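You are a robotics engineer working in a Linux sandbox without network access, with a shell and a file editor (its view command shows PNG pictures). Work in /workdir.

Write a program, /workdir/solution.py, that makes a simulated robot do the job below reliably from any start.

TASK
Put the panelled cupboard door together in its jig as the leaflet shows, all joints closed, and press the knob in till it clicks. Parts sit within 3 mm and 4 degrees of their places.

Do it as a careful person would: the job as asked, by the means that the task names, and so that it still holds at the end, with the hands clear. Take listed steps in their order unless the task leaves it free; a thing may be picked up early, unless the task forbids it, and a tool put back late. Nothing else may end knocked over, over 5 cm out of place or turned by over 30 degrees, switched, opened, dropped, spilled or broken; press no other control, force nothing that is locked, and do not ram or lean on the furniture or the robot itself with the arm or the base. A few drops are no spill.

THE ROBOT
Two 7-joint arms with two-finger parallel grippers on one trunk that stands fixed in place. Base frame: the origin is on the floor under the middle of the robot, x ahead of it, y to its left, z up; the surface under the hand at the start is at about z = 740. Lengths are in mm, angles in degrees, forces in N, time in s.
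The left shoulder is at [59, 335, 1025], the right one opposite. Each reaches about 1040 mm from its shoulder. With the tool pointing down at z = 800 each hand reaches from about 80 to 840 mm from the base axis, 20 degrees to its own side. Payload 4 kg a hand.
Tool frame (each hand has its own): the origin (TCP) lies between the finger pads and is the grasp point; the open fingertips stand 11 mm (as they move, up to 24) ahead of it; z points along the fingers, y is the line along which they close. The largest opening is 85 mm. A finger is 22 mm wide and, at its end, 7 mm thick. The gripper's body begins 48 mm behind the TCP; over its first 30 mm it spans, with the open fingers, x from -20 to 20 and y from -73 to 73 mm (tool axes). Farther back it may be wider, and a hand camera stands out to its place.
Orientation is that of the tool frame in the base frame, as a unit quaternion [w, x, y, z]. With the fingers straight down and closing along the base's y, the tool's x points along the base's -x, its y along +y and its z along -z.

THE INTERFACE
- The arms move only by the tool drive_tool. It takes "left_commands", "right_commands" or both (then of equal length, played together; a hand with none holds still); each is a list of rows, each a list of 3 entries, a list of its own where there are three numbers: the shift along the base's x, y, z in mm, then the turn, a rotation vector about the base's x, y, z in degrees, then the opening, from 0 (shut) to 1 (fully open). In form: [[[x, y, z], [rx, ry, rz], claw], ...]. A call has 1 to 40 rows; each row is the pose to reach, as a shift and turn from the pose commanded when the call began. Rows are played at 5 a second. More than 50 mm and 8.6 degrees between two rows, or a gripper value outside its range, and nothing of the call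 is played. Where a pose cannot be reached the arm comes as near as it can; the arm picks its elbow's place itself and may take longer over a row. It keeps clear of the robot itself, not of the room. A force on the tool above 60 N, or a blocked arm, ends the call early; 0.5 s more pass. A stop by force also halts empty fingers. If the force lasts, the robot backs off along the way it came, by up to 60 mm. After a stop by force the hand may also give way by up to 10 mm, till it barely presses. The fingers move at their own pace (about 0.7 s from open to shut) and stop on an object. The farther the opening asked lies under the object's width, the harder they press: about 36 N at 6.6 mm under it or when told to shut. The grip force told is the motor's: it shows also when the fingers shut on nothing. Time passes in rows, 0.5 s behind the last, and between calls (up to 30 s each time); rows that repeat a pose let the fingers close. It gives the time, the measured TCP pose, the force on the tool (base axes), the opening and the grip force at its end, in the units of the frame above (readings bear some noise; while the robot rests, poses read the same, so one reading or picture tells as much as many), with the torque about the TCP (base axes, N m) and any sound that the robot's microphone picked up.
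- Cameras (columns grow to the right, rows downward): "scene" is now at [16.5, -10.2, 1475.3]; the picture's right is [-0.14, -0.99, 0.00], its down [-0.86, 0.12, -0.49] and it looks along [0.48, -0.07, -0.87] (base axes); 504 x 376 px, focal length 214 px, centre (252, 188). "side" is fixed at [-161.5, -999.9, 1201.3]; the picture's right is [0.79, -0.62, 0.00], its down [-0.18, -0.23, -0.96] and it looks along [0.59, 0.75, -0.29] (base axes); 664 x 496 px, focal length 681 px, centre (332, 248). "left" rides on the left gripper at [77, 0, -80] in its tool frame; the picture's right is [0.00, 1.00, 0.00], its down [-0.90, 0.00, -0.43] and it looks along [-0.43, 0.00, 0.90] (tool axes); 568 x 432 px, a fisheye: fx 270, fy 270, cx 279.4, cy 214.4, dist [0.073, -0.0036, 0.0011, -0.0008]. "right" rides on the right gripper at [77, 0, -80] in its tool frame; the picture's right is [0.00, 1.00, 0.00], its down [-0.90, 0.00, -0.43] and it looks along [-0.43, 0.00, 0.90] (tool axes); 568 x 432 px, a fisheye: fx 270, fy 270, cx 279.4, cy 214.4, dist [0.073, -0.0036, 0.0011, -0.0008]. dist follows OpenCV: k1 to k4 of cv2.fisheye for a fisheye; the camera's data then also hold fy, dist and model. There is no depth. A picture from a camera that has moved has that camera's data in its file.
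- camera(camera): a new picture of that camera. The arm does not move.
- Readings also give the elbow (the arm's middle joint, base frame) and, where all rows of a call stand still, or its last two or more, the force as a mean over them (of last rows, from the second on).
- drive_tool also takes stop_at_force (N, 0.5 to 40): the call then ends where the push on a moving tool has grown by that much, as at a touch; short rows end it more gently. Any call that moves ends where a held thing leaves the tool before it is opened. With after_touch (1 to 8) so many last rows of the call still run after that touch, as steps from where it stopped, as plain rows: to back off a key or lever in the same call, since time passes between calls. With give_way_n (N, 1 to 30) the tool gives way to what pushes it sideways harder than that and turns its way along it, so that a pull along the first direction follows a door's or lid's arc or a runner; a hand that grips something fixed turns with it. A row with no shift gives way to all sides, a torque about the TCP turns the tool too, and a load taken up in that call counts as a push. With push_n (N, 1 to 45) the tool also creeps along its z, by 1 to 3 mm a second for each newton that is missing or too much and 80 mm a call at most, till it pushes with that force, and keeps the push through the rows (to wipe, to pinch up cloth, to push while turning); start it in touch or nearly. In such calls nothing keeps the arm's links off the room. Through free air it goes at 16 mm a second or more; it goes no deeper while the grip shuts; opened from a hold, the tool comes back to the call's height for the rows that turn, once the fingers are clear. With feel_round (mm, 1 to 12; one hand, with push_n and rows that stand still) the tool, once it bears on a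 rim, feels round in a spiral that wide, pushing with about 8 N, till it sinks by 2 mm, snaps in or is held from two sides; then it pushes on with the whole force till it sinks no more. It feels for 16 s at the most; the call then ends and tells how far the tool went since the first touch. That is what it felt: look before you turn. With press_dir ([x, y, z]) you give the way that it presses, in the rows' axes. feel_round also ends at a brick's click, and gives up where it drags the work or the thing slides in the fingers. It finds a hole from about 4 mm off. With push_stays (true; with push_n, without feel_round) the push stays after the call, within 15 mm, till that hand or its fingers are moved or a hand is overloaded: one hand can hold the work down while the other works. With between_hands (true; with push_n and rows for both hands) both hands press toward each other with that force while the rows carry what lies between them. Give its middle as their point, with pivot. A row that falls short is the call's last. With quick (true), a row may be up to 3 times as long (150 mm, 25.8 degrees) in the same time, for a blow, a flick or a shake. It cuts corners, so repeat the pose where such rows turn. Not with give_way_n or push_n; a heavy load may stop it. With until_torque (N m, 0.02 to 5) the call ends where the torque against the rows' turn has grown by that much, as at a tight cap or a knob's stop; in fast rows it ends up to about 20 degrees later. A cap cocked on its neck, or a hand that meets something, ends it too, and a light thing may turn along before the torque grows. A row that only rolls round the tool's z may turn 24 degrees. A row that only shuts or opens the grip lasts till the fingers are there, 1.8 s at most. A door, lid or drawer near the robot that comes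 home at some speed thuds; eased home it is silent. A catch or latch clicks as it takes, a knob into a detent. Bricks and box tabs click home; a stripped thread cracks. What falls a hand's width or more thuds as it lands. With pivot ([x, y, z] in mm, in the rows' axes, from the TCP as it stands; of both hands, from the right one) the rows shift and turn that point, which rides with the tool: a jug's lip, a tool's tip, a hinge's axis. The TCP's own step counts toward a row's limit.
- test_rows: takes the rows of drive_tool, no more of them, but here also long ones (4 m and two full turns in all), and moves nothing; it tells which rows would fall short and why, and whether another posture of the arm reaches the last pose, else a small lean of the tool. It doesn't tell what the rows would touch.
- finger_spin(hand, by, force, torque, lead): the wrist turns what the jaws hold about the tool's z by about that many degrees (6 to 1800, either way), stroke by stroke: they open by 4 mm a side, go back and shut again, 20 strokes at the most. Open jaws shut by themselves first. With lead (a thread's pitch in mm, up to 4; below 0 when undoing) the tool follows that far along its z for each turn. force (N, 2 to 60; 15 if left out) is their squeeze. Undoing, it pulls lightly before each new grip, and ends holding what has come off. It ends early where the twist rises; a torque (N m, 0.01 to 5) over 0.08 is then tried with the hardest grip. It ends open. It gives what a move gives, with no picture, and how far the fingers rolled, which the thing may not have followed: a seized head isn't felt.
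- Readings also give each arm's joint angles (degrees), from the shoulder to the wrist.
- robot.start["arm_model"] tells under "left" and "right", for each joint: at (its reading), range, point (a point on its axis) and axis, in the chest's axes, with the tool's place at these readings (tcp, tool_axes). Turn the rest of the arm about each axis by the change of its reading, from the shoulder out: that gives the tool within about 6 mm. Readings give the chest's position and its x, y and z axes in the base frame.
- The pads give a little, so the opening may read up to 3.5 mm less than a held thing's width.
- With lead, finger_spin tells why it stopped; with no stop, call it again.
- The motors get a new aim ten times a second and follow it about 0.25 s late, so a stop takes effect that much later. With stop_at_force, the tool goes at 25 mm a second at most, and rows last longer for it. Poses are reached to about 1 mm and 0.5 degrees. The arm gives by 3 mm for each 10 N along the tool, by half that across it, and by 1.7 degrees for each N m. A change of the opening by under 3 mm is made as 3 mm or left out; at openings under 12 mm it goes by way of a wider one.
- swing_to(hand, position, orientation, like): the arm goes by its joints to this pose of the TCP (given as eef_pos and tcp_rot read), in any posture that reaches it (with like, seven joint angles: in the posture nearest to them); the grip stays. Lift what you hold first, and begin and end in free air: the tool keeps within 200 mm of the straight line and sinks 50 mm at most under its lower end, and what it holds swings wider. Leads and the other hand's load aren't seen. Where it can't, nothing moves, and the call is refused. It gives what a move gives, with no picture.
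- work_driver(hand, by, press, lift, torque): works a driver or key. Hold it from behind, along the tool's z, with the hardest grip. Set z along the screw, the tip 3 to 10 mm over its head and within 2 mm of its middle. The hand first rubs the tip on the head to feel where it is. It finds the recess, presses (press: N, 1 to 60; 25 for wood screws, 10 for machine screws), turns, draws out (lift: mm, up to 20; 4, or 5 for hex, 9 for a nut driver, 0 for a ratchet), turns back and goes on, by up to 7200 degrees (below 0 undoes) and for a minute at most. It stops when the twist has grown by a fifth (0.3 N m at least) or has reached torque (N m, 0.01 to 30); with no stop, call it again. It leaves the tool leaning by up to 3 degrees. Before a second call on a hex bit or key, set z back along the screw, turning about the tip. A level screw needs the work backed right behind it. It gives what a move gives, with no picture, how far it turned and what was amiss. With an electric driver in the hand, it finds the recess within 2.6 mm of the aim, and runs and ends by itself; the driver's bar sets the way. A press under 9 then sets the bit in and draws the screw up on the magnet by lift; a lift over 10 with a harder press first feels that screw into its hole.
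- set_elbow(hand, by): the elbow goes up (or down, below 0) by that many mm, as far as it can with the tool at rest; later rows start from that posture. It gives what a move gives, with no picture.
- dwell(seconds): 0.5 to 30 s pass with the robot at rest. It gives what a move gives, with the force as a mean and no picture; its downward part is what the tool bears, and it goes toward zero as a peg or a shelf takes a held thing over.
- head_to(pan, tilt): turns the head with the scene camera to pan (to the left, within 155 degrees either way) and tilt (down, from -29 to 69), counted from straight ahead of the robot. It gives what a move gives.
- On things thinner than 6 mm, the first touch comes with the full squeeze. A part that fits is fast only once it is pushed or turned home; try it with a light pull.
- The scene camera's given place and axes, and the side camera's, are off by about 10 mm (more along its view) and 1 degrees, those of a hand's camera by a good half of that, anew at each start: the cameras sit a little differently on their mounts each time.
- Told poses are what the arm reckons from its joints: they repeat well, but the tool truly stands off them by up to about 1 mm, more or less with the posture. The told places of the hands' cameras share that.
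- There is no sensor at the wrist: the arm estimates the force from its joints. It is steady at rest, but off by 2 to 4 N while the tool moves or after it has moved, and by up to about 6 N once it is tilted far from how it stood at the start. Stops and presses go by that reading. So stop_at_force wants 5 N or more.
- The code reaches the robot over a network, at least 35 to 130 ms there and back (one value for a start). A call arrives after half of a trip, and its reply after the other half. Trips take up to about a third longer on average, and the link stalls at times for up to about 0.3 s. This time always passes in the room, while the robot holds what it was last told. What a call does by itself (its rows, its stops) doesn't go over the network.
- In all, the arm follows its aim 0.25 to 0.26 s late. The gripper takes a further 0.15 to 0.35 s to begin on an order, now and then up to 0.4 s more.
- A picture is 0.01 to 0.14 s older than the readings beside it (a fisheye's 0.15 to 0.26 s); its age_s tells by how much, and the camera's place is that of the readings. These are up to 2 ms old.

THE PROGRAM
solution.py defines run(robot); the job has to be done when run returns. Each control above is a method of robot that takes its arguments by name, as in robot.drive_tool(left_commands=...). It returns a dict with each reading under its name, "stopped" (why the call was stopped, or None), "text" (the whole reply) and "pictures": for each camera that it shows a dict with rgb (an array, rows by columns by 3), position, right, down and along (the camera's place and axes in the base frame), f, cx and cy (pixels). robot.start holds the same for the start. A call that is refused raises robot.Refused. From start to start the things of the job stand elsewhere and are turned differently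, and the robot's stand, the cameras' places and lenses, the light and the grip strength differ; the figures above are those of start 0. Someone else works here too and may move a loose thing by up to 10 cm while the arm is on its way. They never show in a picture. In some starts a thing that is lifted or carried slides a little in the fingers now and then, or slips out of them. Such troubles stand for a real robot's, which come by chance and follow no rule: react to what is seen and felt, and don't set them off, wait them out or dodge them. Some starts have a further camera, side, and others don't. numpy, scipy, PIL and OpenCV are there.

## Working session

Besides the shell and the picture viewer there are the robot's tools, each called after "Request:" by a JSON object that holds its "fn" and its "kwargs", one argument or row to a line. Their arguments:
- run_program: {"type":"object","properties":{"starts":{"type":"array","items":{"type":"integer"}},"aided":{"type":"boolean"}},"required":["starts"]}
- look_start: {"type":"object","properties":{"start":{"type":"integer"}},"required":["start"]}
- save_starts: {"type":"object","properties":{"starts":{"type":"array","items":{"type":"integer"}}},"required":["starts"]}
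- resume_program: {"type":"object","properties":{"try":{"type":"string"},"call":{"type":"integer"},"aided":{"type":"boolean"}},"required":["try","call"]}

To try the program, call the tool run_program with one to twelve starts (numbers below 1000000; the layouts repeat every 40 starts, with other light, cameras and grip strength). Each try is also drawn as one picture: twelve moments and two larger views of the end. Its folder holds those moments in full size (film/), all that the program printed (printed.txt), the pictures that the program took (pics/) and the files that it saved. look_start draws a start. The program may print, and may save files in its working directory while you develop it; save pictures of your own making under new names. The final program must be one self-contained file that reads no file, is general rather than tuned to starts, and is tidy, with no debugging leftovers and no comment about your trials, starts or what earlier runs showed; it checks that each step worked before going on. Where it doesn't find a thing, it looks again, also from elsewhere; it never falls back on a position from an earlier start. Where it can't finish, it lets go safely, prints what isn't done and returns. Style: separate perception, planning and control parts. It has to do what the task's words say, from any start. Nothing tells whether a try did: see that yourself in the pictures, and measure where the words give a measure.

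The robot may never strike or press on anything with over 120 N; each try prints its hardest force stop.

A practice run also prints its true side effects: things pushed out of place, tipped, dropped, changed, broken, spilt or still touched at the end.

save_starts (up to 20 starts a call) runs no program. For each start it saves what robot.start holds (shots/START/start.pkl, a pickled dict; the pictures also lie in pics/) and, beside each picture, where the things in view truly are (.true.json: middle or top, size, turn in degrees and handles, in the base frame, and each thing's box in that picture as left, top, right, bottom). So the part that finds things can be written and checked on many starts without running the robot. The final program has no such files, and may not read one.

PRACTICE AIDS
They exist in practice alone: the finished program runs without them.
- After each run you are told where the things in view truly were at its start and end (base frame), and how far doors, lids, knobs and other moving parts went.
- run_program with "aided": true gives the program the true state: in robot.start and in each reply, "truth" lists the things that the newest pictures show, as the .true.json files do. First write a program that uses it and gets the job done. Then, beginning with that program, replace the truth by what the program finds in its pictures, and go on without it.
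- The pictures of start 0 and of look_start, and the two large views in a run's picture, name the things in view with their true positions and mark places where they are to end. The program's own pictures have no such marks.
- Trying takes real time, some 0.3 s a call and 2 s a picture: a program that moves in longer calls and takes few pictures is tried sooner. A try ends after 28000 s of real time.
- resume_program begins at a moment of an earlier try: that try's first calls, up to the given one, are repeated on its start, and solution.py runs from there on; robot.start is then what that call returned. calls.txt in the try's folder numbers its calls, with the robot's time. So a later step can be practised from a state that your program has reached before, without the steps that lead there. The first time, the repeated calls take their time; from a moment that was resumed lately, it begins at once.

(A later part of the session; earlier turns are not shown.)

```bash
cd /workdir && cat src/p2_perception.py
```

```text
# =============================================================================
# Perception
# =============================================================================

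class Lens:
    """What is learnt about one hand camera: how it sits on its mount, and its colour cast."""

    def __init__(self):
        self.mount = np.zeros(6)
        self.gains = np.ones(3, np.float32)


class View:
    """One picture of a hand camera, with the hands that stood in it."""

    def __init__(self, picture, lens, hands):
        self.lens, self.hands = lens, hands
        self.raw = np.asarray(picture["rgb"])
        self.told = frame(picture["right"], picture["along"], picture["position"])
        self.focal = np.array([picture["f"], picture.get("fy", picture["f"])], float)
        self.centre = np.array([picture["cx"], picture["cy"]], float)
        self.dist = np.array(picture["dist"], float)
        self.offset = np.zeros(6)

    @property
    def T(self):
        return self.told @ twist(self.lens.mount) @ twist(self.offset)

    def colours(self, blur=0.6):
        return cv2.GaussianBlur(self.raw.astype(np.float32) * self.lens.gains, (0, 0), blur)

    def pixels(self, local):
        """Where points, given in the camera's frame, show in the fisheye picture."""
        radius = np.hypot(local[..., 0], local[..., 1]) + 1e-9
        angle = np.arctan2(radius, local[..., 2])
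        bent = angle * np.polyval(np.r_[self.dist[::-1], 1], np.minimum(angle, 1.4) ** 2)
        return self.centre + self.focal * local[..., :2] * (bent / radius)[..., None]

    def project(self, points):
        return self.pixels(apply(inv(self.T), points))

    def covers(self, pixels, border=5):
        height, width = self.raw.shape[:2]
        inside = (pixels > border).all(-1) & (pixels < (width - border, height - border)).all(-1)
        return inside & (np.linalg.norm((pixels - self.centre) / self.focal, axis=-1) < 1.12)

    def sees(self, points, bodies=(), own=None):
        """Which points are in the picture with neither a hand nor one of the bodies before them."""
        seen = self.covers(self.project(points))
        for body in list(self.hands) + list(bodies):
            margin = 2.5 if body.kind == "hand" else 0.0 if body is own else 0.4
            seen[seen] = ~hidden(points[seen], self.T[:3, 3], body, margin)
        return seen


def hidden(points, eye, body, margin):
    """Which points lie behind the body as seen from the eye."""
    to_body = inv(body.T)
    points, eye = apply(to_body, points), apply(to_body, eye)
    rays = points - eye
    nearest = eye + rays * np.clip(-(rays @ eye) / (rays * rays).sum(1), 0, 1)[:, None]
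    open_rays = np.flatnonzero(np.linalg.norm(nearest, axis=1) < body.shape.radius + 2 * margin)
    result = np.zeros(len(points), bool)
    for solid in body.shape.solids:
        if not len(open_rays):
            break
        behind = solid.hides(points[open_rays], eye, margin)
        result[open_rays[behind]] = True
        open_rays = open_rays[~behind]
    return result


def lookup(image, pixels):
    """The image's values at pixel places of any array shape."""
    flat = pixels.reshape(-1, 2).astype(np.float32)
    padded = np.pad(flat, ((0, -len(flat) % 1024), (0, 0))).reshape(-1, 1024, 2)
    values = cv2.remap(image, padded, None, cv2.INTER_LINEAR, borderMode=cv2.BORDER_REPLICATE)
    return values.reshape((-1,) + image.shape[2:])[:len(flat)].reshape(pixels.shape[:-1] + image.shape[2:])


def warmth(rgb):
    """0 on the grey bench, 1 on any wood."""
    return np.clip(((rgb[..., 0] - rgb[..., 2]) / (rgb.sum(-1) + 24) - 0.04) / 0.11, 0, 1)


def redness(rgb):
    """Hue of a warm colour: about 0.2 for yellow, 0.5 for oak and ash, 0.8 for walnut."""
    return (rgb[..., 0] - rgb[..., 1]) / np.maximum(rgb[..., 0] - rgb[..., 2], 6)


# ---- Fitting the models' edges to pictures ----------------------------------

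class Free:
    """Bodies that a fit may move as one, with their spread along and about a frame's axes."""

    def __init__(self, bodies, spread, axes=None):
        self.bodies = [bodies] if isinstance(bodies, Body) else list(bodies)
        self.axes = shift(self.bodies[0].position) if axes is None else axes
        self.spread = np.array(spread, float)
        self.starts = [body.T for body in self.bodies]
        self.value = np.zeros(6)
        self.match = self.count = 0
        self.error = self.spread

    def set(self, value):
        self.value = value
        motion = self.axes @ twist(value) @ inv(self.axes)
        for body, start in zip(self.bodies, self.starts):
            body.T = motion @ start


def on_bench(place, yaw):
    """The spread of a thing that can only slide and turn on the bench."""
    return place, place, 0.01, 0.003, 0.003, yaw


class Edges:
    """The visible edge points of one body in one view, and how the picture changes across them."""

    STEP = 0.5

    def __init__(self, view, colours, body, scene, reach):
        shape, to_camera = body.shape, inv(view.T)
        sight = unit(apply(inv(body.T), view.T[:3, 3]) - shape.points)
        facing = np.sort([(shape.left * sight).sum(1), (shape.right * sight).sum(1)], axis=0)
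        outline = facing[0] < 0
        pick = np.flatnonzero((facing[1] > 0) & (outline | shape.creases & (facing[0] > 0.12)))
        outward = unit(shape.left + shape.right)
        probes = apply(body.T, shape.points[pick] + 0.15 * outward[pick])
        pick = pick[view.sees(probes, [b for b in scene if b is not body] + [body], body)]
        self.points, self.outline = apply(body.T, shape.points[pick]), outline[pick]
        self.local = apply(to_camera, self.points)
        self.rotation = to_camera[:3, :3]
        self.pixels = view.pixels(self.local)
        slope = np.stack([view.pixels(self.local + 0.1 * axis) - self.pixels for axis in np.eye(3)], -1) / 0.1
        turned_axes = (self.rotation @ body.T[:3, :3]).T
        tangents = np.einsum("nij,nj->ni", slope, shape.tangents[pick] @ turned_axes)
        self.weight = np.clip(np.linalg.norm(tangents, axis=1) / 1.2, 0.05, 1)
        tangents = unit(tangents)
        normals = tangents[:, ::-1] * (1, -1)
        outside = np.einsum("nij,nj->ni", slope, outward[pick] @ turned_axes)
        self.normals = normals * np.where((normals * outside).sum(1) < 0, -1, 1)[:, None]
        self.gradient = np.einsum("ni,nij->nj", self.normals, slope)
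        self.offsets = np.arange(-reach, reach + 0.01, self.STEP)
        self.strength = np.zeros((0, len(self.offsets)))
        if len(pick):
            self.measure(colours, tangents)

    def measure(self, colours, tangents):
        offsets = np.r_[self.offsets[0] - self.STEP, self.offsets, self.offsets[-1] + self.STEP]
        places = (self.pixels[:, None, None] + offsets[None, :, None, None] * self.normals[:, None, None]
                  + np.arange(-2, 3)[None, None, :, None] * tangents[:, None, None])
        rgb = lookup(colours, places).mean(2)
        grey, tint, warm = rgb.mean(-1), rgb[..., 0] - rgb[..., 2], warmth(rgb)
        change = np.hypot(grey[:, 2:] - grey[:, :-2], tint[:, 2:] - tint[:, :-2])
        self.strength = change / (ndimage.uniform_filter1d(grey, 9, axis=1)[:, 1:-1] + 25)
        self.leaves_wood = (warm[:, :-2] - warm[:, 2:]) * self.outline[:, None]

    def by_body(self, free):
        """Pixels that each point moves along its normal for each of the body's six freedoms."""
        gradient = self.gradient @ self.rotation @ free.axes[:3, :3]
        arm = apply(inv(free.axes), self.points) - free.value[:3]
        return np.hstack([gradient, np.radians(np.cross(arm, gradient))])

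    def by_camera(self):
        return -np.hstack([self.gradient, np.radians(np.cross(self.local, self.gradient))])

    def evidence(self):
        """How much each place along each normal looks like the edge that is sought."""
        return np.minimum(self.strength / 0.10, 1) + np.clip(self.leaves_wood / 0.25, -0.7, 1)

    def peaks(self):
        """Sub-pixel places and strengths of the edges along each normal."""
        before, here, after = self.strength[:, :-2], self.strength[:, 1:-1], self.strength[:, 2:]
        is_peak = (here > before) & (here >= after) & (here > 0.022) & (self.leaves_wood[:, 1:-1] > -0.12)
        places = self.offsets[1:-1] + self.STEP * 0.5 * (before - after) / np.minimum(before - 2 * here + after, -1e-9)
        return np.where(is_peak, places, 99.0), np.where(is_peak, np.minimum(here / 0.08, 1.5), 0.0)


def best_move(edge_sets, slopes, spread, reach):
    """Search widely for the motion that lays the most edge points on edges of the pictures."""
    evidence = np.concatenate([e.evidence() * e.weight[:, None] for e in edge_sets]).astype(np.float32)
    slopes = np.concatenate(slopes)
    if len(slopes) < 8:
        return np.zeros(6)
    thin = slice(None, None, len(slopes) // 500 + 1)
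    evidence, slopes = evidence[thin], slopes[thin]
    rows, random = np.arange(len(slopes)), np.random.default_rng(0)
    best = np.zeros((1, 6))
    for scale, blur in ((1.0, 2.0), (0.4, 1.4), (0.16, 0.9), (0.06, 0.5)):
        soft = np.pad(ndimage.gaussian_filter1d(evidence, blur / Edges.STEP, axis=1), ((0, 0), (1, 1)))
        tried = np.repeat(best, 2400 // len(best), axis=0)
        tried = np.concatenate([best, tried + random.normal(size=tried.shape) * spread * scale])
        columns = np.clip(np.rint((tried @ slopes.T + reach) / Edges.STEP) + 1, 0, soft.shape[1] - 1)
        score = soft[rows, columns.astype(int)].mean(1) * (1 - 0.008 * ((tried / spread) ** 2).sum(1))
        best = tried[np.argsort(-score)[:24]]
    return best[0]


def search(views, free, scene, reach=16):
    """Bring a body from a rough pose near enough for a fit."""
    sets = [Edges(view, view.colours(), body, scene, reach) for view in views for body in free.bodies]
    sets = [e for e in sets if len(e.points)]
    if sets:
        free.set(free.value + best_move(sets, [e.by_body(free) for e in sets], free.spread, reach))


def search_camera(view, bodies, scene, spread, reach=16):
    """Move a view's camera so that the bodies lie on their edges."""
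    sets = [e for e in (Edges(view, view.colours(), body, scene, reach) for body in bodies) if len(e.points)]
    if sets:
        view.offset = view.offset + best_move(sets, [e.by_camera() for e in sets], np.array(spread), reach)


ARM_SPREAD = np.array([0.5, 0.5, 0.5, 0.12, 0.12, 0.12])
MOUNT_SPREAD = np.array([6.0, 6.0, 9.0, 1.0, 1.0, 1.0])


def fit(views, frees, scene, lenses=(), windows=(2.5, 1.5, 1.0)):
    """Adjust bodies, camera places and perhaps camera mounts till models and pictures agree.

    Each free body learns the share of its edge points that found an edge, their number, and
    the likely error of its pose.
    """
    spreads = np.concatenate([f.spread for f in frees] + [ARM_SPREAD] * len(views) + [MOUNT_SPREAD] * len(lenses))
    colours = [view.colours() for view in views]
    for window in windows:
        slopes, places, strengths, weights, owners = [], [], [], [], []
        for v, view in enumerate(views):
            for f, free in enumerate(frees):
                for body in free.bodies:
                    edges = Edges(view, colours[v], body, scene, np.ceil(2 * window + 1))
                    if not len(edges.points):
                        continue
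                    slope = np.zeros((len(edges.points), len(spreads) // 6, 6))
                    slope[:, f], slope[:, len(frees) + v] = edges.by_body(free), edges.by_camera()
                    if view.lens in lenses:
                        slope[:, len(frees) + len(views) + lenses.index(view.lens)] = edges.by_camera()
                    place, strength = edges.peaks()
                    slopes.append(slope.reshape(len(slope), -1))
                    places.append(place)
                    strengths.append(strength)
                    weights.append(edges.weight * np.where(edges.outline, 1.0, 0.5))
                    owners.append(np.full(len(slope), f))
        if not slopes:
            return
        slopes, places, strengths, weights, owners = map(np.concatenate, (slopes, places, strengths, weights, owners))
        values = np.concatenate([f.value for f in frees] + [v.offset for v in views] + [c.mount for c in lenses])
        change, rows = np.zeros(len(values)), np.arange(len(slopes))
        for width in window * np.array([1.0, 0.8, 0.6, 0.5, 0.4]):
            misses = places - (slopes @ change)[:, None]
            chosen = (strengths / (1 + (misses / width) ** 2) ** 2).argmax(1)
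            miss = misses[rows, chosen]
            trust = weights * np.minimum(strengths[rows, chosen], 1) / (1 + (miss / width) ** 2) ** 2 / 0.6 ** 2
            stiffness = slopes.T @ (slopes * trust[:, None]) + np.diag(spreads ** -2)
            change += np.linalg.solve(stiffness, slopes.T @ (trust * miss) - (values + change) / spreads ** 2)
        values = (values + change).reshape(-1, 6)
        errors = np.sqrt(np.diag(np.linalg.inv(stiffness))).reshape(-1, 6)
        for f, free in enumerate(frees):
            free.set(values[f])
            mine = owners == f
            free.count, free.error = int(mine.sum()), errors[f]
            free.match = float((weights * (np.abs(miss) < 0.9))[mine].sum() / (weights[mine].sum() + 1e-9))
        for view, value in zip(views, values[len(frees):]):
            view.offset = value
        for lens, value in zip(lenses, values[len(frees) + len(views):]):
            lens.mount = value


# ---- Finding things on the bench ---------------------------------------------

CELL = 2.0
MAP_X, MAP_Y = np.arange(230, 1010, CELL), np.arange(-680, 640, CELL)


def level_points(height):
    xs, ys = np.meshgrid(MAP_X, MAP_Y, indexing="ij")
    return np.stack([xs, ys, np.full(xs.shape, float(height))], -1)


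def level_colours(view, height, bodies=()):
    """The picture laid on a level plane, and where it shows that plane."""
    points = level_points(height)
    coarse = points[::4, ::4]
    seen = view.sees(coarse.reshape(-1, 3), bodies).reshape(coarse.shape[:2])
    seen = ndimage.binary_erosion(seen, border_value=1).repeat(4, 0).repeat(4, 1)[:len(MAP_X), :len(MAP_Y)]
    steep = np.linalg.norm(points[..., :2] - view.T[:2, 3], axis=-1) < 1.9 * (view.T[2, 3] - height)
    return lookup(view.colours(0.8), view.project(points)), seen & steep


def balance(lens, views):
    """Set a camera's gains so that the bench, which fills most of its pictures, comes out grey."""
    samples = []
    for view in views:
        rgb, seen = level_colours(view, BENCH)
        samples.append(rgb[seen & (np.abs(MAP_Y) < 330) & (np.abs(MAP_X - 600) < 220)[:, None]])
    samples = np.concatenate(samples)
    cast = np.median(samples / (samples.mean(1, keepdims=True) + 1), axis=0)
    lens.gains = (lens.gains * cast.mean() / cast).astype(np.float32)


class Slice:
    """What all views agree on at one height: wood shows only where it truly fills that level."""

    def __init__(self, views, height, bodies=()):
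        layers = [level_colours(view, height, bodies) for view in views]
        rgb, seen = (np.array(part) for part in zip(*layers))
        self.seen = seen.any(0)
        warm = np.where(seen, warmth(rgb), 2.0)
        self.warm = np.where(self.seen, warm.min(0), 0).astype(np.float32)
        self.rgb = (rgb * seen[..., None]).sum(0) / np.maximum(seen.sum(0), 1)[..., None]
        hue = redness(self.rgb)
        self.oak = (self.warm * np.clip((0.20 - np.abs(hue - 0.46)) / 0.05, 0, 1)).astype(np.float32)
        self.walnut = (self.warm * np.clip((hue - 0.58) / 0.05, 0, 1)).astype(np.float32)


def stencil(rectangles, rim, yaw):
    """A kernel that scores 1 where the rectangles (xs, ys) are filled and their rim is empty."""
    size = int((max(np.hypot(np.abs(xs).max(), np.abs(ys).max()) for xs, ys in rectangles) + rim) / CELL) + 2
    grid = np.stack(np.meshgrid(*[np.arange(-size, size + 1) * CELL] * 2, indexing="ij"), -1)
    local = grid @ turn(Z, yaw)[:2, :2]
    outside = np.min([np.maximum(np.abs(local[..., 0] - np.mean(xs)) - np.ptp(xs) / 2,
                                 np.abs(local[..., 1] - np.mean(ys)) - np.ptp(ys) / 2) for xs, ys in rectangles], 0)
    inner = np.clip(-outside / CELL, 0, 1)
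    outer = np.clip(outside / CELL - 0.5, 0, 1) * (outside < rim)
    return (inner / inner.sum() - outer / outer.sum()).astype(np.float32)


def best_matches(image, rectangles, yaws, count=1, rim=12.0, apart=25.0, least=0.4):
    """The places on a map that fit an outline best, as (score, pose on the floor)."""
    scores = np.array([cv2.filter2D(image, -1, stencil(rectangles, rim, yaw), borderType=cv2.BORDER_CONSTANT)
                       for yaw in yaws])
    best, found, places = scores.max(0), [], level_points(0)
    while len(found) < count and best.max() > least:
        cell = np.unravel_index(best.argmax(), best.shape)
        T = shift(places[cell]) @ turn(Z, yaws[scores[(slice(None), *cell)].argmax()])
        found.append((float(best[cell]), T))
        best[footprint(T, rectangles, apart)] = 0
    return found


def footprint(T, rectangles, margin):
    """The map's cells within a margin of rectangles that lie at this pose."""
    local = apply(inv(T), level_points(T[2, 3]))
    return np.any([(np.abs(local[..., 0] - np.mean(xs)) < np.ptp(xs) / 2 + margin)
                   & (np.abs(local[..., 1] - np.mean(ys)) < np.ptp(ys) / 2 + margin) for xs, ys in rectangles], 0)


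def outline(shape, first=0):
    return [((low[0], high[0]), (low[1], high[1])) for low, high in shape.boxes[first:]]


def find_jig(views):
    """A rough pose of the jig from views whose cameras are not yet calibrated."""
    layers = [level_colours(view, BENCH + JIG_TOP - 4) for view in views]
    wood = sum(warmth(rgb) * seen for rgb, seen in layers) / np.maximum(sum(seen for _, seen in layers), 1)
    found = best_matches(wood.astype(np.float32), outline(SHAPES["jig"], 1), np.arange(-24, 25, 3.0), rim=20, least=0.3)
    return Body("jig", shift(Z * BENCH) @ found[0][1]) if found else None


def calibrate(views, jig, lenses):
    """Learn the cameras' mounts and the jig's pose from views of the jig from many sides."""
    free = Free(jig, on_bench(8, 2))
    for spread in ([6, 6, 8, 0.7, 0.7, 1.5], [2, 2, 3, 0.3, 0.3, 0.5]):
        for view in views:
            search_camera(view, [jig], [jig], spread)
        fit(views, [free], [jig], lenses, (2.5,))
        for view in views:
            view.offset = np.zeros(6)
    fit(views, [free], [jig], lenses)
    return free.match


FLAT = on_bench(3, 2.5)
RACKED = (1, 3, 0.1, 0.1, 1.2, 0.6)
ANYHOW = (4, 4, 4, 7, 7, 5)
SURE = 0.6


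def nearest_views(views, body, things, count=6):
    """The views that show most of a body, and largest."""
    others = [thing for thing in things if thing is not body]
    points = apply(body.T, body.shape.skin[::len(body.shape.skin) // 24 + 1])
    worth = [view.sees(points, others).mean() / np.linalg.norm(view.T[:3, 3] - body.position) for view in views]
    return [views[k] for k in np.argsort(worth)[::-1][:count] if worth[k] > 0]


def locate(views, body, things, spread, axes=None, reach=16):
    """Fit a body to the views from a rough pose; gives the share of its edges that were found."""
    views = nearest_views(views, body, things)
    free = Free(body, spread, axes)
    if reach:
        search(views, free, things, reach)
    fit(views, [free], things)
    return free.match if free.count > 20 else 0.0


def looseness(part):
    """How far a part may be from where it was last seen, by the way it rests."""
    if part.kind == "knob":
        return 2, 2, 0.3, 2, 2, 5
    if np.abs(part.T[2, :3]).max() < 0.999:
        return (2,) * 6
    return RACKED if part.kind == "panel" and abs(part.T[2, 2]) < 0.5 else FLAT


def likeliest(views, guesses, things):
    """Of several (body, spread, handicap) guesses, the body that fits best, if any does."""
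    scored = [(locate(views, body, things, spread), handicap, body) for body, spread, handicap in guesses]
    scored = [(match - handicap, body) for match, handicap, body in scored if match > SURE]
    return max(scored, key=lambda pair: pair[0])[1] if scored else None


def find_furniture(views, scene):
    """Find the shelf behind the jig and the rack beside it."""
    shelf = Body("shelf", scene.jig.T @ shift((210, 30, 0)))
    locate(views, shelf, [scene.jig], on_bench(10, 1))
    scene.furniture = [shelf]
    level = Slice(views, BENCH + RACK_TOP - 4)
    guesses = best_matches(level.oak, outline(SHAPES["rack"])[:1], np.arange(-20, 21, 5.0), count=3, least=0.3)
    for _, T in guesses:
        rack = Body("rack", shift(Z * BENCH) @ T)
        if locate(views, rack, scene.standing() + racked_panels(rack), on_bench(5, 2.5)) > SURE:
            scene.rack = rack
            return


def racked_panels(rack):
    return [Body("panel", rack.T @ frame(-Y, -X, (x, 0, RACK_FLOOR + PANEL_HEIGHT / 2))) for x in span(RACK_PITCH / 2)]


def bar_guesses(kind, T):
    """A bar whose outline is at T lies flat, or stands on its edge, or leans on something."""
    return [(Body(kind, shift(Z * (BENCH + THICKNESS / 2)) @ T), FLAT, 0.0),
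            (Body(kind, shift(Z * (BENCH + WIDTH / 2)) @ T @ turn(X, 90)), FLAT, 0.05),
            (Body(kind, shift(Z * (BENCH + THICKNESS / 2 + 6)) @ T), ANYHOW, 0.1)]


def find_bars(views, image, kind, count, things):
    """Up to so many stiles or rails on a map of wood; what is found is wiped off the map."""
    found, shape = [], outline(SHAPES[kind])
    for _, T in best_matches(image, shape, np.arange(0, 180, 3.0), count + 2, apart=8, least=0.45):
        if len(found) == count:
            break
        guesses = bar_guesses(kind, T)
        bar = guesses[0][0]
        if locate(views, bar, things + found, FLAT) < 0.82:
            bar = likeliest(views, guesses, things + found)
        if bar:
            found.append(bar)
            image[footprint(bar.T if abs(bar.T[2, 2]) > 0.7 else T, shape, 5)] = 0
    return found


KNOB_LYING = shift(Z * (BENCH + 14)) @ turn(Y, 14)


def knob_guesses(place):
    """A knob whose blot is at this place lies with its pin to some side, or stands on its head."""
    centre = shift(np.r_[place[:2], 0])
    lying = [centre @ turn(Z, yaw) @ shift(-5 * X) @ KNOB_LYING for yaw in range(0, 360, 45)]
    standing = centre @ shift(Z * (BENCH + 10.5)) @ turn(Y, -90)
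    return [(Body("knob", T), (3, 3, 1.5, 6, 6, 16), 0.0) for T in lying] + [(Body("knob", standing), (3, 3, 1, 3, 3, 1), 0.0)]


def blots(mask, least, most=np.inf):
    """The map's cells of each connected patch whose area lies between the bounds."""
    labels, count = ndimage.label(ndimage.binary_opening(mask))
    patches = [labels == k + 1 for k in range(count)]
    return sorted((p for p in patches if least < p.sum() * CELL ** 2 < most), key=np.sum, reverse=True)


def knob_places(level, unexplained):
    patches = blots((level.warm > 0.35) & unexplained, 160, 1500)
    patches = [p for p in patches if level.walnut[p].mean() > 0.5 * level.warm[p].mean()]
    return [level_points(BENCH + 12)[patch].mean(0) for patch in patches]


def unexplained(scene, margin):
    """The part of the map, before the shelf's back, that no known thing covers."""
    free = np.broadcast_to((MAP_X < scene.jig.position[0] + 260)[:, None], (len(MAP_X), len(MAP_Y))).copy()
    for body in scene.things():
        for low, high in body.shape.boxes[body.kind == "jig":]:
            corners = apply(body.T, list(itertools.product(*zip(low, high))))
            if corners[:, 2].min() < BENCH + 30:
                free &= ~footprint(*floor_rectangle(corners), margin)
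    return free


def floor_rectangle(points):
    """The smallest rectangle on the floor under the points, as a pose and an outline."""
    centre, size, angle = cv2.minAreaRect(points[:, :2].astype(np.float32))
    return shift((*centre, 0)) @ turn(Z, angle), [(span(size[0] / 2), span(size[1] / 2))]


def find_clutter(level, scene):
    """Boxes round everything coloured on the bench that is not a known thing."""
    clutter = []
    for patch in blots((level.warm > 0.4) & unexplained(scene, 9), 300):
        T, [(xs, ys)] = floor_rectangle(level_points(0)[patch])
        height = 48 if min(xs[1], ys[1]) > 40 else 24
        clutter.append(obstacle("clutter", shift(Z * BENCH) @ T, span(xs[1] + 2), span(ys[1] + 2), (0, height)))
    return clutter


# ---- Telling the parts apart -------------------------------------------------

def edge_face(bar, side, across):
    """Points on one of a bar's two long edges: stations along it by the given places across it."""
    reach = bar.shape.boxes[0, 1, 0] - 8
    grid = np.broadcast_arrays(np.linspace(-reach, reach, 24)[:, None], side * (WIDTH / 2 + 0.1), np.array(across)[None])
    return apply(bar.T, np.stack(grid, -1))


def groove_sign(views, bar, side, things):
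    """Whether an edge is grooved (1) or plain (-1); 0 where no view shows it well enough."""
    across = np.arange(-8, 8.1, 0.5)
    points, votes = edge_face(bar, side, across), []
    for view in views:
        pixels = view.project(points)
        along, over = unit(np.gradient(pixels[:, 16], axis=0)), pixels[:, -1] - pixels[:, 0]
        tall = np.abs(over[:, 0] * along[:, 1] - over[:, 1] * along[:, 0])
        good = (tall > 12) & view.sees(points[:, ::8].reshape(-1, 3), things, bar).reshape(len(points), -1).all(1)
        if good.sum() >= 6:
            shade = np.log(lookup(view.colours(0.4), pixels[good]).mean((0, 2)) + 6)
            votes.append((tall[good].mean(), groove_depth(across, shade)))
    if not votes:
        return 0
    depth = max(votes)[1]
    return 1 if depth > 0.3 else -1 if depth < 0.12 else 0


def groove_depth(across, shade):
    """How much darker the middle of an edge gets than the line between its lips."""
    lips = [shade[np.abs(across - place) <= 1].mean() for place in (-6, 6)]
    return float((np.interp(across, (-6, 6), lips) - shade)[np.abs(across) <= 3.5].max())


def hole_sign(views, stile, things):
    """Whether the stile, if it lies so, shows its hole (1), plainly does not (-1), or that is unseen (0)."""
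    angles = np.radians(np.arange(0, 360, 45))
    circle = np.column_stack([np.cos(angles), np.sin(angles), 0 * angles])
    points = apply(stile.T, HOLE_PLACE + 0.2 * Z + np.concatenate([1.2 * circle, 7.5 * circle]))
    shades = []
    for view in views:
        sight = view.T[:3, 3] - points.mean(0)
        if unit(sight) @ stile.T[:3, 2] > 0.5 and np.linalg.norm(sight) < 400 and view.sees(points, things, stile).all():
            grey = lookup(view.colours(0.4), view.project(points)).mean(1)
            shades.append(grey[:8].mean() / np.median(grey[8:]))
    return 0 if not shades else 1 if np.median(shades) < 0.75 else -1
```

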